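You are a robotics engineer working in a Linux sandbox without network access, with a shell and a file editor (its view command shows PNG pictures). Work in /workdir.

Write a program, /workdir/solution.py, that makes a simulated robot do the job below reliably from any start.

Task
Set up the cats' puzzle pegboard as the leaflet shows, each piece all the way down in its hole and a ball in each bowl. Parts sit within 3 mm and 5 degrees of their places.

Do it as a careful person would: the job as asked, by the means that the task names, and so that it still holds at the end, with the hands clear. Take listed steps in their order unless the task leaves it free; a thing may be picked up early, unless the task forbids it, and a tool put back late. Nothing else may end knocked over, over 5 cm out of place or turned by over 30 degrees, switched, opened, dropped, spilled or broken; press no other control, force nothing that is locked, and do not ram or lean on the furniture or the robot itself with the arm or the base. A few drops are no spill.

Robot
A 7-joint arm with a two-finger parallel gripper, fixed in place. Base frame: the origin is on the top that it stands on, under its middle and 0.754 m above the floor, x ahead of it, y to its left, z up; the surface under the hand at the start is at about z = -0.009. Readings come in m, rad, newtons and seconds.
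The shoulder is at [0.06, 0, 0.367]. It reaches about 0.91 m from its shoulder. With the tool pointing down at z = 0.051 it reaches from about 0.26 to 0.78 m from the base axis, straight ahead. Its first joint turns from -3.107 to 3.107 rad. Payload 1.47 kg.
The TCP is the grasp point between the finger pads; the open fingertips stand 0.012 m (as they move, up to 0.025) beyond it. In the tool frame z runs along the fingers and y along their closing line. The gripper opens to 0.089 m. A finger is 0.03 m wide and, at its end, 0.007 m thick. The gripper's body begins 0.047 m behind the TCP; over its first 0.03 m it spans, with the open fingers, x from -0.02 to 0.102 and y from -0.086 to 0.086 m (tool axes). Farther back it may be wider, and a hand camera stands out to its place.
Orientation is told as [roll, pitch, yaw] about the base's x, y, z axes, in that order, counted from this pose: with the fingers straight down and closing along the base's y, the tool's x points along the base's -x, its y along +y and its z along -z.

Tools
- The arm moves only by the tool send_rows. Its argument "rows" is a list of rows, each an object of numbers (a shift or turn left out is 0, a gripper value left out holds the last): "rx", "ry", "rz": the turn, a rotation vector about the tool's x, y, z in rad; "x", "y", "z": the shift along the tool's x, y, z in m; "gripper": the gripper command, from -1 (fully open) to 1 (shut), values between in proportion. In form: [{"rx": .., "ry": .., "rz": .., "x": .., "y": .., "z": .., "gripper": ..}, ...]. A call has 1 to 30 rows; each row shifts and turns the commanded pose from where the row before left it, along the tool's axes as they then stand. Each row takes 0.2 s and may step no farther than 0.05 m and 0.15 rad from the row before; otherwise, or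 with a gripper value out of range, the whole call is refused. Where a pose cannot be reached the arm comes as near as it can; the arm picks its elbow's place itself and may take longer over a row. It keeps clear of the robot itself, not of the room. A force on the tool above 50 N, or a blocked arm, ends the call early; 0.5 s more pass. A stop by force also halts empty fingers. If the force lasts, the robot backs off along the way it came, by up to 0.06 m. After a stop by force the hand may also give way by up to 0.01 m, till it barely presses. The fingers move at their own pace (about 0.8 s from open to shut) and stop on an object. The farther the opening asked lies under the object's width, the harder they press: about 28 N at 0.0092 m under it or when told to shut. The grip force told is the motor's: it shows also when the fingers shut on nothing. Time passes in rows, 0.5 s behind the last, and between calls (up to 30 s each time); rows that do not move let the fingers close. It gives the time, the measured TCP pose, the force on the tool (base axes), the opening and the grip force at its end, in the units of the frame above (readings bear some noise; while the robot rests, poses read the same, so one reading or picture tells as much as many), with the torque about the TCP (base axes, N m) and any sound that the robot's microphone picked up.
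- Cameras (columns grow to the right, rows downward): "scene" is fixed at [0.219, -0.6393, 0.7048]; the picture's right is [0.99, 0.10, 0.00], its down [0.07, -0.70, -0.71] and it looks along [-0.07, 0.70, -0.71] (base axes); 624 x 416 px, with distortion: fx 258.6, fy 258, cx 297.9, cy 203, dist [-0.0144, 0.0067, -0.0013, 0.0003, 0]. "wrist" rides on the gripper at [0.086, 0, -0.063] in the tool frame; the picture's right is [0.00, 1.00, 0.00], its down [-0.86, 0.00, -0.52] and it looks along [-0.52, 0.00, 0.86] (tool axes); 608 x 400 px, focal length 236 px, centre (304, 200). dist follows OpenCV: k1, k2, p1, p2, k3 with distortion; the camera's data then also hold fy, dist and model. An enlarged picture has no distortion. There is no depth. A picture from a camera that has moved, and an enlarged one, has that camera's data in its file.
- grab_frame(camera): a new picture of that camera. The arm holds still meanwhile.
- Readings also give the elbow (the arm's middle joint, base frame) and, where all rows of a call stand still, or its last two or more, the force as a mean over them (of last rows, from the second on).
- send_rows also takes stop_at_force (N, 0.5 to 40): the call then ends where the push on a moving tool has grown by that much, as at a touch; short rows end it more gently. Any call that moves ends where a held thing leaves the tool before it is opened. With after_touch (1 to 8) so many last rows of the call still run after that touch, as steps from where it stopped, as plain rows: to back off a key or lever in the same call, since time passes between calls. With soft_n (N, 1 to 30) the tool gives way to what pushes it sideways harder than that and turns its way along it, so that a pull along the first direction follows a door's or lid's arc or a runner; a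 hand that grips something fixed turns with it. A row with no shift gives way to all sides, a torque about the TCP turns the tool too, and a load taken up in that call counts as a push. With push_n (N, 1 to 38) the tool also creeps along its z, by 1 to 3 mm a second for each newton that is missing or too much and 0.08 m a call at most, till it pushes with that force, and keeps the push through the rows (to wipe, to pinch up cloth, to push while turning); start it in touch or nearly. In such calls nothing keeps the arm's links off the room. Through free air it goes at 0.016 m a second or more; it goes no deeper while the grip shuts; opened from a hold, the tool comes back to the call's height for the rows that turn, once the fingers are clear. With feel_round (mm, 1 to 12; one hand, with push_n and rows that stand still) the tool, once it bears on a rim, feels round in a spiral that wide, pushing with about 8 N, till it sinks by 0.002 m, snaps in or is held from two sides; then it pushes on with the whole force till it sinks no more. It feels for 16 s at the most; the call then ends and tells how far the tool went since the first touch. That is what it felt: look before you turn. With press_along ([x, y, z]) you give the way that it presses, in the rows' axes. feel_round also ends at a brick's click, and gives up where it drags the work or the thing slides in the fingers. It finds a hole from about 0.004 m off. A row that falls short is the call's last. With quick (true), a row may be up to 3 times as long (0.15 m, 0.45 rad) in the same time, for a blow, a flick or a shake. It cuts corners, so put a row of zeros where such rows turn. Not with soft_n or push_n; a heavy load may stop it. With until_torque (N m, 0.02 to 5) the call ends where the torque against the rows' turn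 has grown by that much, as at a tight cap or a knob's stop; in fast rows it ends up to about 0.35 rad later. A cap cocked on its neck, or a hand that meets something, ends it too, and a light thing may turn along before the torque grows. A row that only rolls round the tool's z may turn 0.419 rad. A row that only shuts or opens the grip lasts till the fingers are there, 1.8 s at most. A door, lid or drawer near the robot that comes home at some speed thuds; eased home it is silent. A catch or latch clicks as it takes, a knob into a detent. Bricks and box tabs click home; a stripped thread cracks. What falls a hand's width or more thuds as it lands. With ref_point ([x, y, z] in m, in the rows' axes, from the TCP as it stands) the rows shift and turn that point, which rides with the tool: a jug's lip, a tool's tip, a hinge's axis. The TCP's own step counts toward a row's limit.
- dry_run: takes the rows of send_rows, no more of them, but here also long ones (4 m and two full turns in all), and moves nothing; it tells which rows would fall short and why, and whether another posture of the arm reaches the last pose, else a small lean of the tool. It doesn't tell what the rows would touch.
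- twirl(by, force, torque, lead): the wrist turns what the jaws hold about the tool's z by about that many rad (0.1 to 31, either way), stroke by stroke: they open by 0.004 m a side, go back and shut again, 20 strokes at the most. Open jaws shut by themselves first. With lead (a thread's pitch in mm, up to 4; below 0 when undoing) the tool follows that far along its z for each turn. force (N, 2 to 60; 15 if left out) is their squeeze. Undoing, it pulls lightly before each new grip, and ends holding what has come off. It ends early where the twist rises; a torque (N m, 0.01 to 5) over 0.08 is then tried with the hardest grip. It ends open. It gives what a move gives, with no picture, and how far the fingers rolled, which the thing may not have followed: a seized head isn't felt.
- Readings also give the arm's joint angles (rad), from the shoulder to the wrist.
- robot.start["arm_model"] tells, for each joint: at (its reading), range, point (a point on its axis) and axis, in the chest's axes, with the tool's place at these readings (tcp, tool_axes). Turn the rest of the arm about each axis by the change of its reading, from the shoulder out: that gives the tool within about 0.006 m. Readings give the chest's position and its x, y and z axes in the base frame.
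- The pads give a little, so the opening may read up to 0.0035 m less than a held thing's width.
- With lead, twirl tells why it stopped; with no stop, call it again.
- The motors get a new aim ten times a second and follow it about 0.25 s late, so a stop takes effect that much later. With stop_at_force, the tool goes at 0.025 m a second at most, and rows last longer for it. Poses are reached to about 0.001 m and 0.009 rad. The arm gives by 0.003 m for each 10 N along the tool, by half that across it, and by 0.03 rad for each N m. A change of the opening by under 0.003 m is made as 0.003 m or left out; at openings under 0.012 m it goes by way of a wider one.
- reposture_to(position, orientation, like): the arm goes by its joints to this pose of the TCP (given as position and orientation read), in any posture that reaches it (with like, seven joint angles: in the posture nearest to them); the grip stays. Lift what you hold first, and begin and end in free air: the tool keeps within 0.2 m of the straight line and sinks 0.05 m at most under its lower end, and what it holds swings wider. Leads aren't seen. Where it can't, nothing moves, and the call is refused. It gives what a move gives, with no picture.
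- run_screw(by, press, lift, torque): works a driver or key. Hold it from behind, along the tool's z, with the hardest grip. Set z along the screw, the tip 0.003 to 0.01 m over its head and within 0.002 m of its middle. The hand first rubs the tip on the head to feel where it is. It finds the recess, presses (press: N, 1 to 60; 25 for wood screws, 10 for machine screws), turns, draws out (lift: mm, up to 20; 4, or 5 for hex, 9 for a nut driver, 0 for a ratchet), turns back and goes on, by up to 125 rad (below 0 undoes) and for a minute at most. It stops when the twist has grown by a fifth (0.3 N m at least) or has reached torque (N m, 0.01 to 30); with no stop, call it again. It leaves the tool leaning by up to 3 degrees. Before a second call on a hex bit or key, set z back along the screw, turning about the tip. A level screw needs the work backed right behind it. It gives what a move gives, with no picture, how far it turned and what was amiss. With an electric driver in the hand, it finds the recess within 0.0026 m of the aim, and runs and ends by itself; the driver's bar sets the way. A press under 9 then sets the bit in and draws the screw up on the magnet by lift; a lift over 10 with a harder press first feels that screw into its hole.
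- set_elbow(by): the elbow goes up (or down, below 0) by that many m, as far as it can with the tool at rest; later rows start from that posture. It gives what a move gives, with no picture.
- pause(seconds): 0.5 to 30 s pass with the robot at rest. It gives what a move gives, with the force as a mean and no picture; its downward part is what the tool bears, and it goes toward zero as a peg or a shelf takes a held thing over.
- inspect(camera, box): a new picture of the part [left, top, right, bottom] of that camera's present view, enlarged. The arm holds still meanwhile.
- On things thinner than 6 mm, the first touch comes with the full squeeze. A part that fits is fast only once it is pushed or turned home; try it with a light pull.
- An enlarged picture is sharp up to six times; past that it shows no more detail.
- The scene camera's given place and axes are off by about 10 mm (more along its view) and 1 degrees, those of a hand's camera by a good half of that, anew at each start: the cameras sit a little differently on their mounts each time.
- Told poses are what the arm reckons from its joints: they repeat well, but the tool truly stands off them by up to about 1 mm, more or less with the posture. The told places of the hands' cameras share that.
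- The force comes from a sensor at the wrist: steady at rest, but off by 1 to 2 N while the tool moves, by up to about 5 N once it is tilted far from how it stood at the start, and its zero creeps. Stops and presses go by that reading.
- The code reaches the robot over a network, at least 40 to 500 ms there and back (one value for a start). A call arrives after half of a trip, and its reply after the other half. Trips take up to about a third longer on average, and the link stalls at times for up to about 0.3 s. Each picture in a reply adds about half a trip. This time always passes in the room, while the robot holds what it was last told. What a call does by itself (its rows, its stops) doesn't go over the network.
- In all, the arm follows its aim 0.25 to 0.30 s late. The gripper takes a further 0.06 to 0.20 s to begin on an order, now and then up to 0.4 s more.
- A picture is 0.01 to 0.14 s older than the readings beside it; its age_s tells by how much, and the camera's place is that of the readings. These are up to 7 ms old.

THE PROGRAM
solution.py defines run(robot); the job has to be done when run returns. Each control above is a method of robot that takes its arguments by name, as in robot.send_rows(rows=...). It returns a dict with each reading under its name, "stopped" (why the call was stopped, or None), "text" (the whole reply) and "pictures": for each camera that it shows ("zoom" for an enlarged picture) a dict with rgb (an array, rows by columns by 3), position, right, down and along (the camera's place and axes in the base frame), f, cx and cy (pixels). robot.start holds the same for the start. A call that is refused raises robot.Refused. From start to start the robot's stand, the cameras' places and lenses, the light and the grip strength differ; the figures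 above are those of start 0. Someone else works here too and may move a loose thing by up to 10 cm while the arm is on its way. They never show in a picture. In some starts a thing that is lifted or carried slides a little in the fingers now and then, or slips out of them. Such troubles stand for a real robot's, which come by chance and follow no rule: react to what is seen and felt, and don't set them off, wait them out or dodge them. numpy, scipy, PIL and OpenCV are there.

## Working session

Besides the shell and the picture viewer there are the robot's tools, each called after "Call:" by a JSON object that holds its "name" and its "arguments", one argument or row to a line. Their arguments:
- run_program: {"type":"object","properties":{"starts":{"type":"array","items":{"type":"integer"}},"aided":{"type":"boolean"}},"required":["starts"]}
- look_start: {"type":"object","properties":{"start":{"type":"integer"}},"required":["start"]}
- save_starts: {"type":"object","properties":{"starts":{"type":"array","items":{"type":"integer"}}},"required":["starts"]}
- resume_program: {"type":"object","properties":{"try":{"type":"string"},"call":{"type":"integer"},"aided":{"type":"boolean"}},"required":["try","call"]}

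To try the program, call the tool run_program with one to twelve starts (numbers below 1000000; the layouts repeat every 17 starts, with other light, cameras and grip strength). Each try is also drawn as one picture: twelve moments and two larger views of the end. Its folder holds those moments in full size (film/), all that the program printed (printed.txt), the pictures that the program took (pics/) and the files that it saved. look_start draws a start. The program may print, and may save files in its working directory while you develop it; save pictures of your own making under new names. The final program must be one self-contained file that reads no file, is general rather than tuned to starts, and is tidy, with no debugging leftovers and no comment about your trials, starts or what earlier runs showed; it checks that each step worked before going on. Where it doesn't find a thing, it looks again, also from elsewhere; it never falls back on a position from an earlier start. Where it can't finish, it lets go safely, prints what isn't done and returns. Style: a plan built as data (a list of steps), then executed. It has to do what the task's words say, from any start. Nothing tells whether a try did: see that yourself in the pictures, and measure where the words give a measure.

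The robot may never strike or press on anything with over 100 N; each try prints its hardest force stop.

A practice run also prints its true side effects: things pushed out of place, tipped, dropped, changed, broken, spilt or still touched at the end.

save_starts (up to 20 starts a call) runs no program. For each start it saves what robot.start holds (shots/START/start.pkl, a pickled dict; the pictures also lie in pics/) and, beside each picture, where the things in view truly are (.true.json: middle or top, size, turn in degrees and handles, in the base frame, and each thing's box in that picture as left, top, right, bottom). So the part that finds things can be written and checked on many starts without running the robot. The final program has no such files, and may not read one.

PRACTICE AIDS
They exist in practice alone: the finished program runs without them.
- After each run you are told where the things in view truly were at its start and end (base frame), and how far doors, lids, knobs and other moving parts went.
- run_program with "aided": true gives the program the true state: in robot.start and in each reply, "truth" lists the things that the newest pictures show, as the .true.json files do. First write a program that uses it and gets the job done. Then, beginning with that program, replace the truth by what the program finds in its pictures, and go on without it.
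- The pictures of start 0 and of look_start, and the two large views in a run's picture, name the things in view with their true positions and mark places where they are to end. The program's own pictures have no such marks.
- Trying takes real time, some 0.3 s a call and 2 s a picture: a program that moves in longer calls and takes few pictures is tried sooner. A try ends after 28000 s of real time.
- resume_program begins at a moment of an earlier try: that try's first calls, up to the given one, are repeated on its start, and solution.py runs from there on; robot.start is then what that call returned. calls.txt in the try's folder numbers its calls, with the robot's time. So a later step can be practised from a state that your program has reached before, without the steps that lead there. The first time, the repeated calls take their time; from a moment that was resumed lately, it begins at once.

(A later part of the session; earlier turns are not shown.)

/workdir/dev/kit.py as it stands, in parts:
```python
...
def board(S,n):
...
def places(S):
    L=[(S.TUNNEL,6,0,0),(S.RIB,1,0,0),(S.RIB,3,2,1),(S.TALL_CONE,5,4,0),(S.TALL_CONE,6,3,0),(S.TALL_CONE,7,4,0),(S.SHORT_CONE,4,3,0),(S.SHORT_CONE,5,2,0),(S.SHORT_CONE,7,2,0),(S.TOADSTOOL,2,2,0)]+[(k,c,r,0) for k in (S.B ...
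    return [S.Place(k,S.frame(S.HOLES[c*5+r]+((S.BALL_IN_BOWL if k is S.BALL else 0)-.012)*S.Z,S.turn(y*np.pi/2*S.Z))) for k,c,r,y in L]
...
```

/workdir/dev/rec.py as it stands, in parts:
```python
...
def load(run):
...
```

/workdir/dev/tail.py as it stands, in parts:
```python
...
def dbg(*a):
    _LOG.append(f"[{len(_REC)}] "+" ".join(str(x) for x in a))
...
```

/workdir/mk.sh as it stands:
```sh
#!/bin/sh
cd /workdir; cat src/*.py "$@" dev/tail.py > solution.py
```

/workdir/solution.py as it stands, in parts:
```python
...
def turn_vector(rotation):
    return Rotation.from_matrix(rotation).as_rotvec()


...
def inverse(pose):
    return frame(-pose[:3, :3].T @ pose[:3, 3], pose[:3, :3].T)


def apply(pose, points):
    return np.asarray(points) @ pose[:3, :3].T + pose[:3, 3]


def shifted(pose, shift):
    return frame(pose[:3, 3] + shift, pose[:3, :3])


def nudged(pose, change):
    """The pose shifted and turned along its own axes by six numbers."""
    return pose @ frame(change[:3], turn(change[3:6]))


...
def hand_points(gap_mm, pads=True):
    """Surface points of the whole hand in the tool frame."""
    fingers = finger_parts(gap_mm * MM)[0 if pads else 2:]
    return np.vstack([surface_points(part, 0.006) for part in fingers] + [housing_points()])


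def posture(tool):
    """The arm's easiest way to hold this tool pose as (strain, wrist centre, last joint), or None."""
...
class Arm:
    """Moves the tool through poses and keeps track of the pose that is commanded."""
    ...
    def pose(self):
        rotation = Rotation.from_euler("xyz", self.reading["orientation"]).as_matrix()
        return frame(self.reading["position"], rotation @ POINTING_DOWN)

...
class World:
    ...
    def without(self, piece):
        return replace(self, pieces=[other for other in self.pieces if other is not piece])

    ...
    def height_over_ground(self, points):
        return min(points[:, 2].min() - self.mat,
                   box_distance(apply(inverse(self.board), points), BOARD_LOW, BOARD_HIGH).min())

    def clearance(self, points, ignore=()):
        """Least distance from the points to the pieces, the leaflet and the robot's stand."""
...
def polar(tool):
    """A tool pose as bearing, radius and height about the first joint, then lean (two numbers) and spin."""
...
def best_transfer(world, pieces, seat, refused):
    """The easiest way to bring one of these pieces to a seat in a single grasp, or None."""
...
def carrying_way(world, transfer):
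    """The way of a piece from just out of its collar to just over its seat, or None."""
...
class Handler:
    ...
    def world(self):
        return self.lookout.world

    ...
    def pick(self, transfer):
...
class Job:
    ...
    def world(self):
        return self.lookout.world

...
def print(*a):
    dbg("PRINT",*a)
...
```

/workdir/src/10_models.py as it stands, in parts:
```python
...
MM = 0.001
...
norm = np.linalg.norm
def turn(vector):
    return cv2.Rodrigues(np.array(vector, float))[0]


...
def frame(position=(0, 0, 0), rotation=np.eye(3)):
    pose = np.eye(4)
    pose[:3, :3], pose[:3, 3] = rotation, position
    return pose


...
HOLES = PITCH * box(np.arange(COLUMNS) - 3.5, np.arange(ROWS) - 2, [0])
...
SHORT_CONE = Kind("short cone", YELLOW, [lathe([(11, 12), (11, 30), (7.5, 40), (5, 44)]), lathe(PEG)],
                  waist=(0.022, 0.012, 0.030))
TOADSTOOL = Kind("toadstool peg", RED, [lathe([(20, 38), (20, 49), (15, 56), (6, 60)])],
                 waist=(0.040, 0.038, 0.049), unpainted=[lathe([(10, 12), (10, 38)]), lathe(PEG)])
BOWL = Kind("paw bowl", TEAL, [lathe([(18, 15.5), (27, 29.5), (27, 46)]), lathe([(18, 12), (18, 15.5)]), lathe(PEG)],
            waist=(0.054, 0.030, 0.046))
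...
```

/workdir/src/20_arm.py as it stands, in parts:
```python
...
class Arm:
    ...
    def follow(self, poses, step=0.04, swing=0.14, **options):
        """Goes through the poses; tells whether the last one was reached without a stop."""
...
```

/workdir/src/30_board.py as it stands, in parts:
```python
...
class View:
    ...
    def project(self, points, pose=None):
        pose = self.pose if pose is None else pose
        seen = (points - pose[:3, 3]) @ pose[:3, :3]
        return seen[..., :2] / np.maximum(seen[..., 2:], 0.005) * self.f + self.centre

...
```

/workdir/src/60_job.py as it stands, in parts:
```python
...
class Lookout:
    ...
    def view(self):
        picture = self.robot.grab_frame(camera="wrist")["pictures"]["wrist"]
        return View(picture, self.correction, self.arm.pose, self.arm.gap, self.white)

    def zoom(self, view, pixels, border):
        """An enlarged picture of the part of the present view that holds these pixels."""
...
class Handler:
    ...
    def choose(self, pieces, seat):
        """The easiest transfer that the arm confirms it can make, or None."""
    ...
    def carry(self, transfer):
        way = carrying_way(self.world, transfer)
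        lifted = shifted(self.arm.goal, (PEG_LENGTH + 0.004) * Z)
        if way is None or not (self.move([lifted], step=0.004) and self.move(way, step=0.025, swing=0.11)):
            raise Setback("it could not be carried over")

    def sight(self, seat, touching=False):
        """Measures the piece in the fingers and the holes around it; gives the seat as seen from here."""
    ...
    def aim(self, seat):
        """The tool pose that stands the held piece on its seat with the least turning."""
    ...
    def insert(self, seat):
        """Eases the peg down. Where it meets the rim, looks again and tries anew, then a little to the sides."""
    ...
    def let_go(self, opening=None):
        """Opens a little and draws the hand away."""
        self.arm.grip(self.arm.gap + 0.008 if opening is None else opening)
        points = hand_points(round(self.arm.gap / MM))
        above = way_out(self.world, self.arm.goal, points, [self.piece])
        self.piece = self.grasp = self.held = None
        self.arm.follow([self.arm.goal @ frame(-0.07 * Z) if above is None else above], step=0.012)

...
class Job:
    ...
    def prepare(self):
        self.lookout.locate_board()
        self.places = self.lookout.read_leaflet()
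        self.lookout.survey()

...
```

View /workdir/start0/pics/000_scene.png

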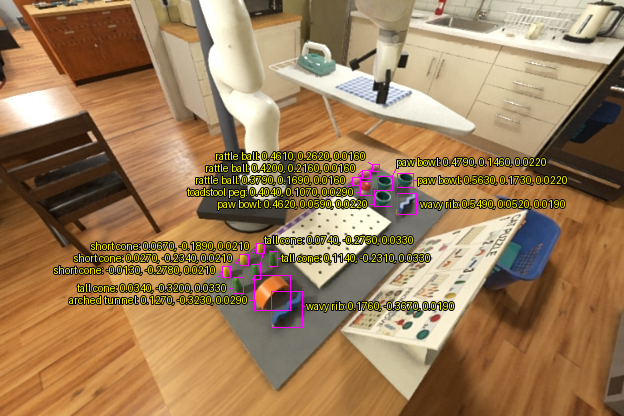

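```bash
cd /workdir && ./mk.sh && cat > tmp/c1.py <<'E'
import os; os.environ['OPENBLAS_NUM_THREADS']='1'
import sys,time; sys.path[:0]=['.','dev']
import solution as S, kit, numpy as np
n=6
w=kit.world(S,n); loose=list(w.pieces)
pl=kit.places(S)[0]; seat=w.board@pl.pose
tr=S.best_transfer(w,[p for p in loose if p.kind is pl.kind],seat,[])
print(tr.cost,S.polar(tr.pick.tool),S.polar(tr.drop.tool), tr.grasp.tool.round(3))
g=tr.grasp
points=np.vstack([S.hand_points(round(g.width/S.MM)),S.apply(S.inverse(g.tool),tr.piece.kind.points)])
ww=w.without(tr.piece)
for nm,p in (('start',S.shifted(tr.pick.tool,.018*S.Z)),('end',S.shifted(tr.drop.tool,.026*S.Z))):
  for h in (0,.02,.05,.1,.15,.2):
    q=S.shifted(p,h*S.Z); held=S.posture(q)
    P=S.apply(q,points)
    print(nm,h,held and round(held[0],2),round(ww.height_over_ground(P),4),round(ww.clearance(P),4), held and round(ww.clearance(held[1]+S.WRIST_HOUSING),4))
print(S.carrying_way(w,tr) is None)
E
python tmp/c1.py; sed -n 150,330p runs/010_start6/log.txt | cut -c1-170 | grep -v refused | head -90
```

```text
0.1250726148732064 [-1.43784645  0.39639145  0.06213057  0.11455808  0.13167455 -0.71599638] [-1.26989068  0.18775177  0.06613057  0.13495775  0.11067135 -0.88395215] [[ 0.985  0.    -0.174  0.004]
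 [ 0.    -1.     0.     0.   ]
 [-0.174  0.    -0.985  0.062]
 [ 0.     0.     0.     1.   ]]
start 0 0.01 0.018 0.006 0.2271
start 0.02 0.01 0.038 0.026 0.2271
start 0.05 0.01 0.068 0.1813 0.2263
start 0.1 0.01 0.118 0.2053 0.2259
start 0.15 0.01 0.1657 0.224 0.2259
start 0.2 0.01 0.2125 0.246 0.2256
end 0 0.09 0.014 0.0032 0.042
end 0.02 0.21 0.034 -0.0023 0.0386
end 0.05 0.27 0.064 -0.0036 0.0291
end 0.1 0.1 0.114 0.0293 0.019
end 0.15 0.01 0.164 0.0721 0.0127
end 0.2 0.01 0.214 0.0721 0.0127
True
[68] measure wavy rib 0.94 [-0.6  1.1] 0.002
[70] gripped 0.0163 0.0162 28.5 [ 0.62  0.24 -0.08] [-0.3  0.1 -0.3]
[74] sight board [-0.1  0.4 -0.1] | [-1.4 -0.3 -0. ] [-0.  -0.  -0.3] 0.76 | [-3.5 -0.7 -3.9] [-0.   1.1 -0.4] 0.80 SLID
[75] poised [-0.1 -0.2 -0.2] [0.  0.2 0. ]
[76] short 11.0 0.006 stopped in row 8: the force on the tool changed by as much as was asked; the commanded pose now lies on the row's line, as far along as the tool got
[76] pushed 4 left 9.4 short 0.0 [-0.2  0. ] [-0.3  0.4 -0.3]
[78] sight board [-0.1  0.3 -0.3] | [ 0.4 -0.1  2.4] [-0.  -0.   0.1] 0.72 | [-1.4 -0.2  2.4] [-0.1  3.9  0.2] 0.80 SLID
[84] poised [-0.1 -0.6  0.2] [ 0.  -0.2  0.2]
[85] short 13.3 0.005 stopped in row 6: the force on the tool changed by as much as was asked; the commanded pose now lies on the row's line, as far along as the tool got
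[85] pushed 4 left 11.8 short 0.0 [-0.1 -0.4] [-0.2  0.   0.1]
[87] sight board [-0.2  0.5 -0.2] | [0.2 0.3 0.2] [-0.1  0.  -0.2] 0.88 | [-0.   0.3  0.2] [-0.1  0.3 -0.2] 0.88 
[93] poised [ 0.4 -0.8  0.8] [-0.1 -0.3  0. ]
[94] short 13.1 0.006 stopped in row 5: the force on the tool changed by as much as was asked; the commanded pose now lies on the row's line, as far along as the tool got
[94] pushed 4 left 11.7 short 0.0 [ 0.  -0.8] [-0.6 -0.4  0.7]
[97] poised [ 0.  -0.1  0.3] [0.  0.2 0.1]
[98] short 14.8 0.009 stopped in row 5: the force on the tool changed by as much as was asked; the commanded pose now lies on the row's line, as far along as the tool got
[98] pushed 4 left 12.8 short 0.0 [0.7 1.1] [0.5 0.3 0.1]
[104] poised [ 0.  -0.7  0. ] [-0.1 -0.3  0. ]
[105] short 2.3 0.006 stopped in row 16: the force on the tool changed by as much as was asked; the commanded pose now lies on the row's line, as far along as the tool go
[105] pushed 4 left 0.7 short 0.0 [-1.1 -1.1] [0.1 0.2 0.2]
[107] >> 257.4 ["out of reach, approached as far as the arm can: row 5 (row 5: the arm would meet the robot's body; short by 0."]
[107] short 20.2 0.002 None
[108] check wavy rib at column 2, row 1 [-0.1 -0.  -0.2] 0.89 [0.92 0.94]
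[110] transfer wavy rib cost [0.1  0.21 0.01] pick [-1.33  0.44  0.04  0.1   0.14 -0.64] drop [-0.56  0.23  0.05 -0.03  0.17  0.16]
[114] measure wavy rib 0.93 [ 0.5 -0. ] 0.001
[114] gone paw bowl [0.473 0.164 0.   ] 0.10486665368080139 0.6994535519125683
[114] missing Counter({<<run_path>.Kind object at 0x7f6ff0bbe7b0>: 1})
[117] gripped 0.0168 0.0162 28.4 [0.43 0.32 0.1 ] [-0.1  0.3 -0. ]
[121] sight board [-0.2 -0.4 -0.3] | [ 0.3 -0.1 -0. ] [-0.   0.  -0.1] 0.68 | [-2.8 -0.6 -2.5] [-0.   2.5 -0.1] 0.77 SLID
[123] poised [ 0.1 -0.1  0.2] [ 0.2  0.1 -0.3]
[124] short 12.3 0.006 stopped in row 7: the force on the tool changed by as much as was asked; the commanded pose now lies on the row's line, as far along as the tool go
[124] pushed 4 left 10.4 short 0.0 [-0.3 -0.2] [ 0.5  0.3 -0.2]
[126] sight board [-0.3  0.3 -0.3] | [1.3 0.9 1.5] [-0.1 -0.  -0.1] 0.81 | [1.7 1.  1.5] [-0.  -0.6 -0.1] 0.80 
[132] poised [ 0.2 -0.5 -0.3] [0.1 0.1 0.1]
[133] short 13.1 0.004 stopped in row 6: the force on the tool changed by as much as was asked; the commanded pose now lies on the row's line, as far along as the tool go
[133] pushed 4 left 11.0 short 0.0 [ 0.1 -0.2] [-0.4  0.3  0. ]
[135] sight board [-0.2  0.2 -0.5] | [0.5 0.3 0.7] [-0.  -0.  -0.1] 0.78 | [1.2 0.3 0.7] [-0.  -1.1 -0.2] 0.79 
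[140] poised [0.3 0.2 0.5] [ 0.1  0.2 -0.1]
[141] short 13.4 0.006 stopped in row 6: the force on the tool changed by as much as was asked; the commanded pose now lies on the row's line, as far along as the tool go
[141] pushed 4 left 11.6 short 0.0 [0.2 0.2] [-0.2  0.3 -0.2]
[147] poised [0.6 0.3 0.6] [ 0.2  0.  -0.1]
[148] short 13.9 0.003 stopped in row 5: the force on the tool changed by as much as was asked; the commanded pose now lies on the row's line, as far along as the tool go
[148] pushed 4 left 12.3 short 0.0 [ 1.9 -0.6] [0.  0.5 0.2]
[151] poised [ 0.2  0.2 -0.1] [ 0.1 -0.1 -0.1]
[152] short 12.7 0.002 stopped in row 6: the force on the tool changed by as much as was asked; the commanded pose now lies on the row's line, as far along as the tool go
[152] pushed 4 left 10.9 short 0.0 [-0.6  1.1] [0.1 0.5 0.7]
[154] sight board [-0.2  0.1 -0.5] | [ 0.5 -0.   1.1] [-0.  -0.  -0.1] 0.75 | [ 1.2 -0.   1.1] [-0.  -1.9 -0.2] 0.74 
[160] poised [ 0.6  0.1 -0.4] [ 0.  -0.1 -0.2]
[161] short 14.6 0.004 stopped in row 5: the force on the tool changed by as much as was asked; the commanded pose now lies on the row's line, as far along as the tool go
[161] pushed 4 left 12.5 short 0.0 [1.3 1.2] [-0.2  0.   0.2]
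[164] poised [-0.   0.4 -0.1] [-0.  -0.   0.3]
[165] short 14.7 0.006 stopped in row 4: the force on the tool changed by as much as was asked; the commanded pose now lies on the row's line, as far along as the tool go
[165] pushed 4 left 13.3 short 0.0 [-1.4 -0.6] [0.1 0.3 0.2]
[171] poised [ 0.3  0.2 -0.4] [-0.4  0.1 -0.1]
[172] short 8.4 0.007 stopped in row 10: the force on the tool changed by as much as was asked; the commanded pose now lies on the row's line, as far along as the tool go
[172] pushed 4 left 6.7 short 0.0 [0.  1.3] [ 1.  -0.4 -0.3]
[173] short 5.3 0.003 stopped in row 11: the force on the tool changed by as much as was asked; the commanded pose now lies on the row's line, as far along as the tool go
[173] pushed 9 left 1.7 short 0.0 [0.2 1.2] [ 0.2 -0.2  1.4]
[174] short 8.1 0.0 stopped in row 7: the force on the tool changed by as much as was asked; the commanded pose now lies on the row's line, as far along as the tool got
[174] pushed 16 left 1.7 short 0.0 [0.2 1.1] [0.8 0.  0.5]
[177] check wavy rib at column 4, row 3 [ 0.   0.2 -0.5] 0.84 [0.92 0.91]
[181] gone rattle ball [0.292 0.135 0.016] 0.15097102784273916 0.7702702702702703
[184] found paw bowl 0.8 [-0.3789  0.0296 -0.016 ] [0. 0. 1.]
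[184] found rattle ball 1.0 [-0.2554 -0.1053 -0.    ] [0. 0. 1.]
[209] PRINT arched tunnel at column 7, row 1: no grasp reaches both a piece and its place
[211] transfer tall cone cost [0.   0.07 0.  ] pick [-1.48  0.3   0.04  0.    0.   -0.26] drop [-0.82  0.31  0.05  0.    0.    0.  ]
[215] measure tall cone 0.85 [ 0.3 -0.4] 0.0
[217] gripped 0.0221 0.022 27.7 [0.06 0.5  0.08] [ 0.2  0.  -2.1]
[221] sight board [-0.6  0.5 -0.3] | [ 0.  -0.4 -0. ] [-0.  0. -0.] 0.88 | [-1.2 -0.4 -1.9] [-0.  -2.1  0. ] 0.88 SLID
[225] poised [ 0.1 -0.3 -0. ] [-0.  -0.  -0.1]
[226] short 11.2 0.0 stopped in row 7: the force on the tool changed by as much as was asked; the commanded pose now lies on the row's line, as far along as the tool got
[226] pushed 4 left 10.0 short 0.0 [0.4 0.3] [ 0.6  0.1 -0.1]
[228] sight board [-0.2  0.5 -0.3] | [1.9 0.4 2.1] [-0.  0. -0.] 0.84 | [1.2 0.5 2.1] [-0.1  3.9  0. ] 0.90 SLID
[231] poised [ 0.2 -0.4  0.3] [-0.1 -0.   0.1]
[232] short 0.7 0.002 stopped in row 14: the force on the tool changed by as much as was asked; the commanded pose now lies on the row's line, as far along as the tool go
[232] pushed 4 left -0.0 short 1.3 [ 0.4 -0.6] [0.3 0.3 0.6]
[235] check tall cone at column 6, row 5 [-0. -0.  0.] 0.98 [1.   0.88]
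[237] transfer tall cone cost [0.   0.07 0.  ] pick [-1.67  0.4   0.04  0.    0.    0.26] drop [-0.99  0.29  0.05  0.    0.    0.26]
[241] measure tall cone 1.0 [ 0.1 -0.6] 0.0
[243] gripped 0.0221 0.022 28.3 [-0.08  0.22  0.33] [-0.3  0.3 -1.1]
[247] sight board [-0.3  0.1 -0.1] | [ 0.1 -0.4 -0. ] [ 0.  0. -0.] 0.87 | [-1.1 -0.5 -1.9] [ 0.  -1.9 -0. ] 0.88 SLID
[251] poised [ 0.1 -0.1 -0.5] [-0.1  0.1  0. ]
[252] short 0.8 0.002 stopped in row 17: the force on the tool changed by as much as was asked; the commanded pose now lies on the row's line, as far along as the tool go
[252] pushed 4 left -0.7 short 0.0 [-0.8 -0.1] [0.  0.5 0.5]
[255] check tall cone at column 7, row 4 [-0.  -0.  -0.6] 1.0 [1.   0.88]
[257] transfer tall cone cost [0.   0.07 0.  ] pick [-1.59  0.35  0.04  0.    0.    0.26] drop [-1.05  0.34  0.05  0.    0.    0.  ]
[261] measure tall cone 1.0 [ 0.2 -0.3] 0.0
[263] gripped 0.0221 0.022 27.7 [-0.26  0.53  0.2 ] [ 0.3  0.6 -1.3]
[267] sight board [ 0.   0.6 -0.3] | [ 0.1  0.3 -0. ] [0. 0. 0.] 0.88 | [-1.4  0.1 -2. ] [ 0.  -2.1 -0. ] 0.86 SLID
[272] poised [0.2 0.4 0.3] [ 0.1 -0.1  0. ]
```

```bash
cd /workdir && cat > tmp/c2.py <<'E'
import sys; sys.path[:0]=['.','dev']
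import solution as S, rec, numpy as np, pickle, re
start,calls=pickle.load(open('runs/011_start6/rec.pkl','rb'))
class R: pass
R.start=start; arm=S.Arm(R)
L={'short cone':0.016+0.025,'toadstool peg':0.028+0.024,'paw bowl':0.024+0.022}
free=[]
for l in open('runs/011_start6/log.txt'):
    m=re.match(r'\[(\d+)\] PRINT (\w+ \w+) (\(.*?\))(.*)',l)
    if not m: continue
    i=int(m[1]); a=calls[i-2][2]; b=calls[i-1][2]; arm.reading=b; Rr=(arm.pose[:3,:3]@S.CAMERA_OUTWARD)
    free.append(np.r_[a['wrist_force'],a['wrist_torque']])
    F=Rr.T@np.array(b.get('mean force',b['wrist_force'])); T=Rr.T@np.array(b['wrist_torque']); h=-L[m[2]]
    # T = r x F, r=(x,y,h)
    y=(T[0]+h*F[1])/F[2]; x=(h*F[0]-T[1])/F[2]
    print(m[2][:5],m[3].ljust(10),m[4].split('->')[1].split('F')[0],F.round(1),T.round(3),'contact',np.round([x*1e3,y*1e3],1) if F[2]>3 else '')
print(np.mean(free,0).round(3),np.std(free,0).round(3))
print(calls[i-1][2]['text'])
E
python tmp/c2.py
```

```text
short (0, 0)      [ 0.  -0.3  9. ]  [ 0.4  0.5 -0.1] [-0.019 -0.074  0.   ] contact 
short (0.7, 0)    [0.5 0.2 8.9]  [-0.4  0.   0.2] [ 0.   -0.   -0.01] contact 
short (-0.7, 0)   [-0.1 -0.2  9.4]  [ 0.8  0.3 -0.2] [ 0.057 -0.057  0.   ] contact 
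short (0, 0.7)    [-0.1  0.5  8.8]  [-0.1 -0.5  0.1] [-0.023 -0.046 -0.   ] contact 
short (0, -0.7)   [ 0.3 -0.4 10.8]  [-1.8  0.2  8. ] [ 0.039  0.033 -0.01 ] contact [5.2 4. ]
short (1.4, 0)    [ 0.6 -0.2  8.9]  [-0.9 -0.2  0.7] [0.001 0.05  0.   ] contact 
short (-1.4, 0)   [-1.4 -0.1 11.6]  [-2.6 -0.2 12.9] [ 0.034  0.075 -0.01 ] contact [2.4 3.2]
short (0, 1.4)    [ 0.3  0.8 10.7]  [-0.8 -2.1  4.1] [ 0.018 -0.026 -0.   ] contact [14.5 25.4]
short (0, -1.4)   [ 0.3 -1.2 10.6]  [-1.2  0.7  7.4] [ 0.031  0.039 -0.   ] contact [1.1 0.2]
short (2.1, 0)    [ 1.8 -0.1 10.5]  [-1.8 -0.5  7.6] [-0.017  0.026  0.   ] contact [6.2 0.3]
short (-2.1, 0)   [-1.3  0.1 11.4]  [-0.8  1.   7.5] [ 0.013  0.066 -0.01 ] contact [-4.2 -4. ]
toads (0, 0)      [ 0.7 -0.9 11.4]  [-2.6  3.3 18.3] [0.147 0.015 0.001] contact [ 6.7 -1.2]
toads (0.7, 0)    [ 0.5 -0.2  9.4]  [ 0.1  0.  -0.2] [-0.037  0.015 -0.01 ] contact 
toads (-0.7, 0)   [-0.1  0.1 11. ]  [0.5 2.3 9.6] [ 0.115  0.017 -0.01 ] contact [-4.5 -0.2]
toads (0, 0.7)    [ 0.8  0.5 10.9]  [-2.1  0.7 14.6] [ 0.09  0.06 -0.  ] contact [3.5 3.6]
toads (0, -0.7)   [ 0.7 -0.9 10.7]  [-0.8  2.8 14.2] [0.052 0.021 0.   ] contact [ 1.5 -6.6]
toads (1.4, 0)    [ 2.4 -0.6 11. ]  [-1.7  2.6 17.5] [0.193 0.071 0.001] contact [1.  3.2]
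toads (-1.4, 0)   [ 0.9 -0.8 11.7]  [ 0.4  1.9 18. ] [0.055 0.053 0.   ] contact [-4.  -2.5]
toads (0, 1.4)    [ 2.3  0.8 11.4]  [ 1.1  1.9 14.3] [ 0.12   0.08  -0.011] contact [-9.5  1.6]
toads (0, -1.4)   [ 2.5 -1.9 11.2]  [ 1.7  3.6 13.9] [ 0.042  0.048 -0.03 ] contact [ -9.9 -10.3]
toads (2.1, 0)    [ 3.3 -0.  10.5]  [ 1.7 -0.1  2.1] [-0.075 -0.153  0.01 ] contact 
toads (-2.1, 0)   [-0.1 -0.8 11. ]  [ 0.3  2.1 12.6] [ 0.025  0.033 -0.01 ] contact [-3.6 -6.7]
paw b (0, 0)      [0.2 0.1 9. ]  [ 0.8 -0.5  3. ] [-0.098 -0.019 -0.   ] contact [ -6.1 -24.3]
paw b (0.7, 0)    [-0.7 -0.1  8.6]  [ 0.3  0.2 -0.5] [-0.043  0.012 -0.   ] contact 
paw b (-0.7, 0)   [-0.7  0.1  9.4]  [ 1.8 -1.1  0.3] [-0.051 -0.102 -0.001] contact 
paw b (0, 0.7)    [-0.8  0.2 10.8]  [-2.6 -1.6  6.4] [-0.07   0.047  0.01 ] contact [11.1  0.5]
paw b (0, -0.7)   [-1.3 -0.6  8.6]  [-0.   0.4 -0.2] [-0.063 -0.043 -0.   ] contact 
paw b (1.4, 0)    [ 0.4  0.5 11.4]  [-3.1  0.4  9.9] [-0.082  0.106  0.01 ] contact [ 3.6 -9.9]
paw b (-1.4, 0)   [-1.3 -0.1  8.7]  [ 0.3  0.1 -0.5] [-0.043  0.012 -0.   ] contact 
paw b (0, 1.4)    [-0.5  0.3 10.9]  [-1.7 -1.   5.4] [-0.076  0.077  0.009] contact [ 0.6 -5.5]
paw b (0, -1.4)   [-0.1 -1.6 11.5]  [-1.6  0.7  6.4] [0.009 0.165 0.001] contact [-14.4  -3.4]
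paw b (2.1, 0)    [ 2.1  0.3 12.1]  [-3.   0.2  9.3] [-0.074  0.118 -0.001] contact [ 2.2 -8.9]
paw b (-2.1, 0)   [-0.9  0.4 10.9]  [ 0.5 -0.2  2.4] [-0.043 -0.039 -0.   ] contact 
[-0.021  0.052 -0.248 -0.009 -0.005 -0.004] [0.312 0.24  0.238 0.037 0.048 0.006]
time_s: 243.4
position: [0.3834, -0.0637, 0.0615]
orientation: [0.0, -0.003, 2.943]
wrist_force: [0.9, -0.4, 2.4]
mean force: [0.41, -0.29, 2.43]
wrist_torque: [-0.05, -0.03, 0.0]
finger_gap: 0.0535
finger_force: 28.0
joint angles: [-0.489, 0.278, 0.213, 2.717, -0.354, 0.166, 0.264]
elbow: [0.18, -0.0509, 0.635]
joints allow a turn about the tool's z of: [4.014, -4.014]
chest position: [-0.0002, -0.0001, 0.367]
chest axes: [[1.0, 0.0, 0.0], [0.0, 1.0, 0.0], [0.0, 0.0, 1.0]]
```

```bash
cd /workdir && cat > tmp/c3.py <<'E'
import sys; sys.path[:0]=['.','dev']
import solution as S, rec, numpy as np, pickle, re
np.set_printoptions(suppress=True,linewidth=200)
start,calls=pickle.load(open('runs/011_start6/rec.pkl','rb'))
class R: pass
R.start=start; arm=S.Arm(R)
L={'short cone':0.016+0.025,'toadstool peg':0.028+0.024,'paw bowl':0.024+0.022}
rows=[]
for l in open('runs/011_start6/log.txt'):
    m=re.match(r'\[(\d+)\] PRINT (\w+ \w+) (\(.*?\))(.*)',l)
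    if m: rows.append((m,calls[int(m[1])-2][2],calls[int(m[1])-1][2]))
A=np.array([np.r_[a['wrist_force'],a['wrist_torque']] for _,a,_ in rows])
for i,j in((0,4),(1,3)):
    c=np.polyfit(A[:,i],A[:,j],1); print(c,np.std(A[:,j]-np.polyval(c,A[:,i])))
r=abs(c[0])
for m,a,b in rows:
    arm.reading=b; Rr=(arm.pose[:3,:3]@S.CAMERA_OUTWARD)
    def ts(q): return np.array(q['wrist_torque'])-np.cross([0,0,r],q['wrist_force'])
    F=Rr.T@np.array(b['mean force']); T=Rr.T@(ts(b)-ts(a)); h=-L[m[2]]-r
    y=(T[0]+h*F[1])/F[2]; x=(h*F[0]-T[1])/F[2]
    print(m[2][:5],m[3].ljust(10),m[4].split('->')[1].split('F')[0],F.round(2),T.round(3),(np.array([-T[1],T[0]])/-h).round(1),'contact',np.round([x*1e3,y*1e3],1) if F[2]>3 else '')
E
python tmp/c3.py
```

```text
[ 0.15165881 -0.00163148] 0.007536751035501733
[-0.15219815 -0.0012504 ] 0.007394601000309482
short (0, 0)      [ 0.  -0.3  9. ]  [ 0.42  0.49 -0.09] [ 0.035 -0.161  0.   ] [0.8 0.2] contact 
short (0.7, 0)    [0.5 0.2 8.9]  [-0.36  0.01  0.24] [ 0.004 -0.003  0.   ] [0. 0.] contact 
short (-0.7, 0)   [-0.1 -0.2  9.4]  [ 0.78  0.27 -0.19] [ 0.065 -0.211  0.   ] [1.1 0.3] contact 
short (0, 0.7)    [-0.1  0.5  8.8]  [-0.15 -0.55  0.06] [-0.119  0.01   0.01 ] [-0.1 -0.6] contact 
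short (0, -0.7)   [ 0.3 -0.4 10.8]  [-1.83  0.16  8.01] [0.054 0.291 0.   ] [-1.5  0.3] contact [7.8 2.9]
short (1.4, 0)    [ 0.6 -0.2  8.9]  [-0.89 -0.18  0.69] [-0.012  0.188 -0.   ] [-1.  -0.1] contact 
short (-1.4, 0)   [-1.4 -0.1 11.6]  [-2.58 -0.19 12.94] [-0.034  0.424 -0.01 ] [-2.2 -0.2] contact [5.8 0.1]
short (0, 1.4)    [ 0.3  0.8 10.7]  [-0.8  -2.1   4.08] [-0.322  0.123  0.01 ] [-0.6 -1.7] contact [ 7.9 20.3]
short (0, -1.4)   [ 0.3 -1.2 10.6]  [-1.16  0.71  7.44] [ 0.12   0.221 -0.002] [-1.1  0.6] contact [ 0.4 -2.4]
short (2.1, 0)    [ 1.8 -0.1 10.5]  [-1.8  -0.49  7.63] [-0.115  0.289 -0.   ] [-1.5 -0.6] contact [ 7.6 -2.7]
short (-2.1, 0)   [-1.3  0.1 11.4]  [-0.83  1.05  7.48] [ 0.161  0.195 -0.002] [-1.   0.8] contact [-4.7 -5.6]
toads (0, 0)      [ 0.7 -0.9 11.4]  [-2.64  3.26 18.34] [0.665 0.464 0.002] [-2.3  3.3] contact [ 4.1 -0.1]
toads (0.7, 0)    [ 0.5 -0.2  9.4]  [ 0.15  0.01 -0.16] [-0.002  0.006 -0.   ] [-0. -0.] contact 
toads (-0.7, 0)   [-0.1  0.1 11. ]  [0.51 2.26 9.6 ] [ 0.372 -0.119  0.   ] [0.6 1.8] contact [ 1.5 -9.2]
toads (0, 0.7)    [ 0.8  0.5 10.9]  [-2.13  0.73 14.61] [0.109 0.199 0.009] [-1.   0.5] contact [16.1 -2.7]
toads (0, -0.7)   [ 0.7 -0.9 10.7]  [-0.83  2.82 14.21] [0.529 0.162 0.002] [-0.8  2.6] contact [ 0.5 -3.2]
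toads (1.4, 0)    [ 2.4 -0.6 11. ]  [-1.71  2.64 17.45] [0.591 0.377 0.002] [-1.8  2.9] contact [-1.6  3. ]
toads (-1.4, 0)   [ 0.9 -0.8 11.7]  [ 0.37  1.9  17.98] [ 0.308 -0.014 -0.001] [0.1 1.5] contact [-3.4 -4.5]
toads (0, 1.4)    [ 2.3  0.8 11.4]  [ 1.07  1.86 14.32] [ 0.379 -0.193  0.   ] [0.9 1.9] contact [-1.8  0. ]
toads (0, -1.4)   [ 2.5 -1.9 11.2]  [ 1.73  3.55 13.94] [ 0.597 -0.239 -0.03 ] [1.2 2.9] contact [-8.1 -9.2]
toads (2.1, 0)    [ 3.3 -0.  10.5]  [ 1.71 -0.11  2.05] [-0.196 -0.47   0.01 ] [ 2.3 -1. ] contact 
toads (-2.1, 0)   [-0.1 -0.8 11. ]  [ 0.25  2.11 12.61] [ 0.315 -0.037 -0.001] [0.2 1.5] contact [-1.1 -9.3]
paw b (0, 0)      [0.2 0.1 9. ]  [ 0.82 -0.54  3.03] [-0.223 -0.333  0.008] [ 1.7 -1.1] contact [ 56.3 -38.5]
paw b (0.7, 0)    [-0.7 -0.1  8.6]  [ 0.28  0.18 -0.48] [-0.005 -0.    -0.   ] [ 0. -0.] contact 
paw b (-0.7, 0)   [-0.7  0.1  9.4]  [ 1.85 -1.11  0.27] [-0.27  -0.459 -0.002] [ 2.3 -1.4] contact 
paw b (0, 0.7)    [-0.8  0.2 10.8]  [-2.57 -1.6   6.39] [-0.367  0.48   0.011] [-2.4 -1.9] contact [ 4.7 -7.9]
paw b (0, -0.7)   [-1.3 -0.6  8.6]  [-0.04  0.44 -0.2 ] [ 0.037 -0.054 -0.01 ] [0.3 0.2] contact 
paw b (1.4, 0)    [ 0.4  0.5 11.4]  [-3.09  0.36  9.9 ] [-0.009  0.61   0.013] [-3.1 -0. ] contact [ 0.2 -8. ]
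paw b (-1.4, 0)   [-1.3 -0.1  8.7]  [ 0.31  0.11 -0.5 ] [ 0.001 -0.005 -0.01 ] [0. 0.] contact 
paw b (0, 1.4)    [-0.5  0.3 10.9]  [-1.74 -1.02  5.38] [-0.26   0.325  0.008] [-1.6 -1.3] contact [  3.7 -10.8]
paw b (0, -1.4)   [-0.1 -1.6 11.5]  [-1.59  0.67  6.35] [0.09  0.383 0.013] [-1.9  0.5] contact [-10.8  -6.6]
paw b (2.1, 0)    [ 2.1  0.3 12.1]  [-3.01  0.18  9.26] [-0.035  0.608  0.009] [-3.1 -0.2] contact [-1.2 -7.6]
paw b (-2.1, 0)   [-0.9  0.4 10.9]  [ 0.45 -0.2   2.43] [-0.073 -0.179  0.01 ] [ 0.9 -0.4] contact 
```

```bash
cd /workdir && cat > tmp/c4.py <<'E'
import sys; sys.path[:0]=['.','dev']
import solution as S, rec, numpy as np, pickle, re
np.set_printoptions(suppress=True,linewidth=200)
start,calls=pickle.load(open(sys.argv[1]+'/rec.pkl','rb'))
class R: pass
R.start=start; arm=S.Arm(R)
a,b=int(sys.argv[2]),int(sys.argv[3]); goal=None
for i,(n,k,r) in enumerate(calls[:b]):
    if not isinstance(r,dict) or 'position' not in r: continue
    if n=='reposture_to':
        arm.reading=k; goal=arm.pose
    arm.reading=r
    if n=='send_rows' and goal is not None:
        g0=goal
        for row in k['rows']: goal=S.nudged(goal,[row.get(c,0) for c in('x','y','z','rx','ry','rz')])
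        if i>=a: print(i,len(k['rows']),'move',((goal-g0)[:3,3]*1e3).round(1),'err',((arm.pose-goal)[:3,3]*1e3).round(1),(S.turn_vector(arm.pose[:3,:3]@goal[:3,:3].T)*1e3).round(0),'F',round(r['wrist_force'][2]),bool(r['stopped']) or '')
E
python tmp/c4.py runs/011_start6 8 45; grep -n "feel_round\|push_n" dev/e*.py | cut -c1-220
```

```text
8 15 move [ -0.   -0.7 -68.1] err [-0.6  0.2 -0.3] [ 0.  0. -3.] F 0 
9 4 move [0. 0. 0.] err [-0.3 -0.  -0.4] [ 0.  0. -3.] F 0 
12 5 move [ 0.  0. 16.] err [ 0.   0.4 -0.2] [ 0.  0. -3.] F 0 
13 28 move [237.9 179.1  14. ] err [-0.4  0.6 -0.9] [ 2.  1. -4.] F 0 
16 3 move [ -0.1  -0.2 -11.2] err [ 0.1  0.2 -0.1] [2. 1. 0.] F 0 
17 7 move [ 0.  0. -6.] err [-0.2 -0.2  0. ] [-0.  0.  0.] F 0 
18 2 move [0. 0. 6.] err [-0.2 -0.1 -0.7] [2. 1. 0.] F -1 
19 1 move [ 0.4 -0.6  0. ] err [ 0.3 -0.2  0.2] [2. 1. 0.] F 0 
20 7 move [ 0.  0. -6.] err [ 0.1  0.2 -0.1] [2. 1. 0.] F 0 
21 2 move [0. 0. 6.] err [ 0.1 -0.1 -0.2] [2. 1. 0.] F 0 
22 1 move [-0.9  1.1  0. ] err [ 0.  -0.5 -0.2] [2. 1. 0.] F 0 
23 7 move [ 0.  0. -6.] err [ 0.2 -0.6  0.4] [-0.  0.  0.] F 0 
24 2 move [0. 0. 6.] err [-0.6 -0.1 -0.7] [2. 1. 0.] F 0 
25 1 move [ 1.  -0.1  0. ] err [-0.5 -0.3 -0.6] [2. 1. 0.] F 0 
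26 7 move [ 0.  0. -6.] err [-0.2 -0.2 -0.2] [2. 1. 0.] F 0 
27 2 move [0. 0. 6.] err [ 0.  -0.6 -0.6] [2. 1. 0.] F 0 
28 1 move [-1.1 -0.9  0. ] err [-0.2 -0.3 -0.7] [2. 1. 0.] F 0 
29 7 move [ 0.  0. -6.] err [ 0.4 -0.1  1.8] [-0.  0.  0.] F 8 
30 2 move [0. 0. 6.] err [ 0.  -0.1  0.3] [2. 1. 0.] F -1 
31 1 move [ 1.4 -0.7  0. ] err [-0.5  0.3  0. ] [2. 1. 0.] F 0 
32 7 move [ 0.  0. -6.] err [-0.5  0.4 -0.1] [3. 2. 0.] F 0 
33 2 move [0. 0. 6.] err [ 0.3 -0.1 -0.6] [-0.  0.  0.] F 0 
34 1 move [-1.7  2.2  0. ] err [ 0.3 -0.5 -0.4] [2. 1. 0.] F 0 
35 7 move [ 0.  0. -6.] err [-0.1 -0.1  2.6] [2. 1. 0.] F 13 
36 1 move [0.1 0.1 3.4] err [-0.  -0.1 -0. ] [3. 2. 0.] F 0 
37 1 move [ 1.9 -0.3  2.7] err [ 0.2  0.1 -0.5] [5. 4. 0.] F 0 
38 7 move [ 0. -0. -6.] err [-0.3 -0.7  1.7] [ 2.  4. -2.] F 4 
39 2 move [-0.  0.  6.] err [0.2 0.1 0.1] [5. 4. 0.] F 0 
40 1 move [-2.2 -1.7  0. ] err [-0.3 -0.7 -0.1] [ 5.  4. -2.] F 0 
41 7 move [ 0. -0. -6.] err [ 0.1 -0.   1.6] [-1. -4.  0.] F 8 
42 2 move [-0.  0.  6.] err [ 0.2  0.  -0.2] [-1. -4.  0.] F 0 
43 1 move [ 2.4 -0.8  0. ] err [-0.7  0.1 -0.5] [ 2. -4.  0.] F 0 
44 7 move [ 0. -0. -6.] err [-0.6  0.3  1.5] [ 0. -5.  0.] F 8 
dev/e4.py:29:            r=robot.send_rows(rows=[dict(x=0)]*5,push_n=12,feel_round=4); print(r['position'],[l for l in r['text'].split('\n') if l.split(':')[0] not in KNOWN]); a.last=r; a.p,a.R=pose(r)
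```

```bash
cd /workdir && python - <<'E'
import pickle
start,calls=pickle.load(open('runs/011_start6/rec.pkl','rb'))
for n,k,r in calls[::-1]:
    if isinstance(r,dict) and r.get('pictures'): print(r['truth'][:2]); break
E
cat > dev/e7.py <<'E'
def run(robot):
    job=Job(robot); job.prepare()
    H=job.handler; arm=H.arm
    def send(poses,**k):
        rows=arm.rows(poses,1,1); arm.reading=robot.send_rows(rows=[r for r,_ in rows],**k); arm.goal=rows[-1][1]
    def tilt(kind):
        r=robot.grab_frame(camera='wrist'); t=[t for t in r['truth'] if t['name']==kind.name]
        return min(t,key=lambda t:norm(np.array(t['centre'])-arm.pose[:3,3])).get('tilt',0) if t else -1
    for kind,h in ((SHORT_CONE,27),(BOWL,14),(TOADSTOOL,12)):
        seat=job.world.board@frame(HOLES[h]-.012*Z)
        tr=H.choose([p for p in job.world.pieces if p.kind is kind],seat); H.pick(tr); H.lookout.zoom(v:=H.lookout.view(),v.project(apply(H.piece.pose,kind.corners)),25); H.carry(tr)
        held=H.held; seen=H.sight(seat); H.held=held; home=H.aim(seen); R=(home@held)[:3,:3]
        def state(): return f"{(R.T@(arm.pose@held-seen)[:3,3]/MM).round(1)} F{(R.T@arm.force).round(1)}"
        down=(home[:3,:3].T@-Z).tolist()
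        for how in 'ACB':
          for o in [(0,0),(1.2,0),(-1.2,0),(0,1.2),(0,-1.2),(2,0),(-2,0)]:
            p=shifted(home,R@np.array([*o,0])*MM+.0125*Z); arm.follow([shifted(p,.002*Z),p],step=.004); s0=state()[:-16]; t0=arm.reading['time_s']
            ring=[R@turn(k*np.pi/3*Z)@Y*.0008 for k in range(13)]
            if how=='A': send([shifted(p,d) for d in ring]+[p]*2,push_n=4,press_along=down); 
            if how=='B': send([p]*3,push_n=8,feel_round=2,press_along=down)
            if how=='C': send([shifted(p,-.001*Z)]+[shifted(p,d-(.0014+.0001*k)*Z) for k,d in enumerate(ring)]+[shifted(p,-.0028*Z)]*3)
            s1=state(); t1=arm.reading['time_s']; g=arm.goal; z=arm.pose
            if how!='C':
                send([shifted(arm.goal,(home[2,3]+.016-arm.pose[2,3])*Z*k/4) for k in (1,2,3,4)]); arm.goal=frame(arm.pose[:3,3],arm.goal[:3,:3])
            else: arm.follow([shifted(p,.003*Z)],step=.004)
            dbg('PRINT',kind.name[:5],how,o,s0,'->',s1,round(t1-t0,1),'up',state()[:-16],'tilt',tilt(kind))
          H.sight(seat); H.held=held
        try: H.insert(seat)
        except Setback as e: dbg(e)
        H.let_go(); tr.piece.pose=seat
PROBES=PROBES[:4]
E
./mk.sh dev/e7.py
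```

```text
[{'name': 'wavy rib', 'centre': [0.477, 0.042, 0.02], 'size': [0.1, 0.02, 0.04], 'yaw': -123.0, 'tilt': 0, 'foot_top_z': [0.0, 0.04]}, {'name': 'wavy rib', 'centre': [0.169, -0.425, 0.02], 'size': [0.1, 0.02, 0.04], 'yaw': -123.0, 'tilt': 0, 'foot_top_z': [0.0, 0.04]}]
```

Call:
{"name": "run_program", "arguments": {
  "starts": [6,23,40],
  "aided": true
}}

```text
start 6: the program ran to its end; ended at 674 s after 400 calls; force stops 0; side effects: none; picture: runs/012_start6/film.png
truly, at the start (base frame, m): wavy rib middle [0.477, 0.042, 0.02], turned -123.0 degrees; wavy rib middle [0.169, -0.425, 0.02], turned -123.0 degrees; short cone middle [0.035, -0.265, 0.022], turned -123.0 degrees; short cone middle [0.002, -0.315, 0.022], turned -123.0 degrees; short cone middle [-0.031, -0.365, 0.022], turned -123.0 degrees; paw bowl middle [0.39, 0.037, 0.023], turned -123.0 degrees; paw bowl middle [0.395, 0.126, 0.023], turned -123.0 degrees; paw bowl middle [0.474, 0.164, 0.023], turned -123.0 degrees; arched tunnel middle [0.115, -0.389, 0.03], turned -123.0 degrees; tall cone middle [0.088, -0.3, 0.034], turned -123.0 degrees; tall cone middle [0.055, -0.35, 0.034], turned -123.0 degrees; tall cone middle [0.022, -0.4, 0.034], turned -123.0 degrees; toadstool peg middle [0.326, 0.076, 0.03], turned -123.0 degrees; rattle ball middle [0.292, 0.134, 0.016], turned -123.0 degrees; rattle ball middle [0.327, 0.186, 0.016], turned -123.0 degrees; rattle ball middle [0.361, 0.238, 0.016], turned -123.0 degrees
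truly, at the end (base frame, m): wavy rib middle [0.477, 0.042, 0.02], turned -123.0 degrees; wavy rib middle [0.169, -0.425, 0.02], turned -123.0 degrees; short cone middle [0.207, -0.186, 0.026], turned -88.0 degrees; short cone middle [0.002, -0.315, 0.022], turned -123.0 degrees; short cone middle [-0.031, -0.365, 0.022], turned -123.0 degrees; paw bowl middle [0.39, 0.038, 0.023], turned -123.0 degrees; paw bowl middle [0.343, -0.121, 0.035], turned -176.0 degrees; paw bowl middle [0.474, 0.164, 0.023], turned -123.0 degrees; arched tunnel middle [0.115, -0.389, 0.03], turned -123.0 degrees; tall cone middle [0.088, -0.299, 0.034], turned -123.0 degrees; tall cone middle [0.055, -0.35, 0.034], turned -123.0 degrees; tall cone middle [0.022, -0.4, 0.034], turned -123.0 degrees; toadstool peg middle [0.273, -0.085, 0.034], turned 149.0 degrees; rattle ball middle [0.293, 0.134, 0.016], turned -123.0 degrees; rattle ball middle [0.327, 0.186, 0.016], turned -123.0 degrees; rattle ball middle [0.361, 0.238, 0.016], turned -123.0 degrees
[375] PRINT toads B (0, 1.2) [ 0.1  1.1 12.6] F -> [ 1.4  0.1 -0.5] F[-0.6 -0.7  4.8] 3.8 up [ 1.5  0.1 16. ] F tilt 1
[379] PRINT toads B (0, -1.2) [-0.4 -1.3 12.5] F -> [ 0.7  0.6 -0.7] F[-0.1 -0.7  5.8] 5.4 up [ 0.9  0.  15.8] F tilt 0
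[383] PRINT toads B (2, 0) [ 2.1  0.3 12.8] F -> [ 1.3  0.5 -0.8] F[-1.2 -0.3  7.5] 18.6 up [ 0.7  0.9 14. ] F tilt 1
[387] PRINT toads B (-2, 0) [-1.3  0.5 12.5] F -> [ 0.8  0.4 -1.2] F[-0.   0.1  6.7] 8.7 up [ 1.   0.3 16. ] F tilt 1

start 23: the program ran to its end; ended at 107 s after 84 calls; force stops 0; side effects: none; picture: runs/012_start23/film.png
truly, at the start (base frame, m): wavy rib middle [0.477, 0.042, 0.028], turned -123.0 degrees; wavy rib middle [0.169, -0.425, 0.028], turned -123.0 degrees; short cone middle [0.035, -0.265, 0.03], turned -123.0 degrees; short cone middle [0.002, -0.315, 0.03], turned -123.0 degrees; short cone middle [-0.031, -0.365, 0.03], turned -123.0 degrees; paw bowl middle [0.39, 0.037, 0.031], turned -123.0 degrees; paw bowl middle [0.395, 0.126, 0.031], turned -123.0 degrees; paw bowl middle [0.474, 0.164, 0.031], turned -123.0 degrees; arched tunnel middle [0.115, -0.389, 0.038], turned -123.0 degrees; tall cone middle [0.088, -0.3, 0.042], turned -123.0 degrees; tall cone middle [0.055, -0.35, 0.042], turned -123.0 degrees; tall cone middle [0.022, -0.4, 0.042], turned -123.0 degrees; toadstool peg middle [0.326, 0.076, 0.038], turned -123.0 degrees; rattle ball middle [0.292, 0.134, 0.024], turned -123.0 degrees; rattle ball middle [0.327, 0.186, 0.024], turned -123.0 degrees; rattle ball middle [0.361, 0.238, 0.024], turned -123.0 degrees
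truly, at the end (base frame, m): wavy rib middle [0.477, 0.042, 0.028], turned -123.0 degrees; wavy rib middle [0.169, -0.425, 0.028], turned -123.0 degrees; short cone middle [0.035, -0.265, 0.03], turned -123.0 degrees; short cone middle [0.002, -0.315, 0.03], turned -123.0 degrees; short cone middle [-0.031, -0.365, 0.03], turned -123.0 degrees; paw bowl middle [0.39, 0.037, 0.031], turned -123.0 degrees; paw bowl middle [0.395, 0.126, 0.031], turned -123.0 degrees; paw bowl middle [0.474, 0.164, 0.031], turned -123.0 degrees; arched tunnel middle [0.115, -0.389, 0.038], turned -123.0 degrees; tall cone middle [0.088, -0.3, 0.042], turned -123.0 degrees; tall cone middle [0.055, -0.35, 0.042], turned -123.0 degrees; tall cone middle [0.022, -0.4, 0.042], turned -123.0 degrees; toadstool peg middle [0.326, 0.076, 0.038], turned -123.0 degrees; rattle ball middle [0.292, 0.134, 0.024], turned -123.0 degrees; rattle ball middle [0.327, 0.186, 0.024], turned -123.0 degrees; rattle ball middle [0.361, 0.238, 0.024], turned -123.0 degrees
CRASH

start 40: the program ran to its end; ended at 93 s after 89 calls; force stops 0; side effects: none; picture: runs/012_start40/film.png
truly, at the start (base frame, m): wavy rib middle [0.477, 0.042, 0.028], turned -123.0 degrees; wavy rib middle [0.169, -0.425, 0.028], turned -123.0 degrees; short cone middle [0.035, -0.265, 0.03], turned -123.0 degrees; short cone middle [0.002, -0.315, 0.03], turned -123.0 degrees; short cone middle [-0.031, -0.365, 0.03], turned -123.0 degrees; paw bowl middle [0.39, 0.037, 0.031], turned -123.0 degrees; paw bowl middle [0.395, 0.126, 0.031], turned -123.0 degrees; paw bowl middle [0.474, 0.164, 0.031], turned -123.0 degrees; arched tunnel middle [0.115, -0.389, 0.038], turned -123.0 degrees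; tall cone middle [0.088, -0.3, 0.042], turned -123.0 degrees; tall cone middle [0.055, -0.35, 0.042], turned -123.0 degrees; tall cone middle [0.022, -0.4, 0.042], turned -123.0 degrees; toadstool peg middle [0.326, 0.076, 0.038], turned -123.0 degrees; rattle ball middle [0.292, 0.134, 0.025], turned -123.0 degrees; rattle ball middle [0.327, 0.186, 0.025], turned -123.0 degrees; rattle ball middle [0.361, 0.238, 0.025], turned -123.0 degrees
truly, at the end (base frame, m): wavy rib middle [0.477, 0.042, 0.028], turned -123.0 degrees; wavy rib middle [0.169, -0.425, 0.028], turned -123.0 degrees; short cone middle [0.035, -0.265, 0.03], turned -123.0 degrees; short cone middle [0.002, -0.315, 0.03], turned -123.0 degrees; short cone middle [-0.031, -0.365, 0.03], turned -123.0 degrees; paw bowl middle [0.39, 0.037, 0.031], turned -123.0 degrees; paw bowl middle [0.395, 0.126, 0.031], turned -123.0 degrees; paw bowl middle [0.474, 0.164, 0.031], turned -123.0 degrees; arched tunnel middle [0.115, -0.389, 0.038], turned -123.0 degrees; tall cone middle [0.088, -0.3, 0.042], turned -123.0 degrees; tall cone middle [0.055, -0.35, 0.042], turned -123.0 degrees; tall cone middle [0.022, -0.4, 0.042], turned -123.0 degrees; toadstool peg middle [0.326, 0.076, 0.038], turned -123.0 degrees; rattle ball middle [0.292, 0.134, 0.025], turned -123.0 degrees; rattle ball middle [0.327, 0.186, 0.025], turned -123.0 degrees; rattle ball middle [0.361, 0.238, 0.025], turned -123.0 degrees
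CRASH
```

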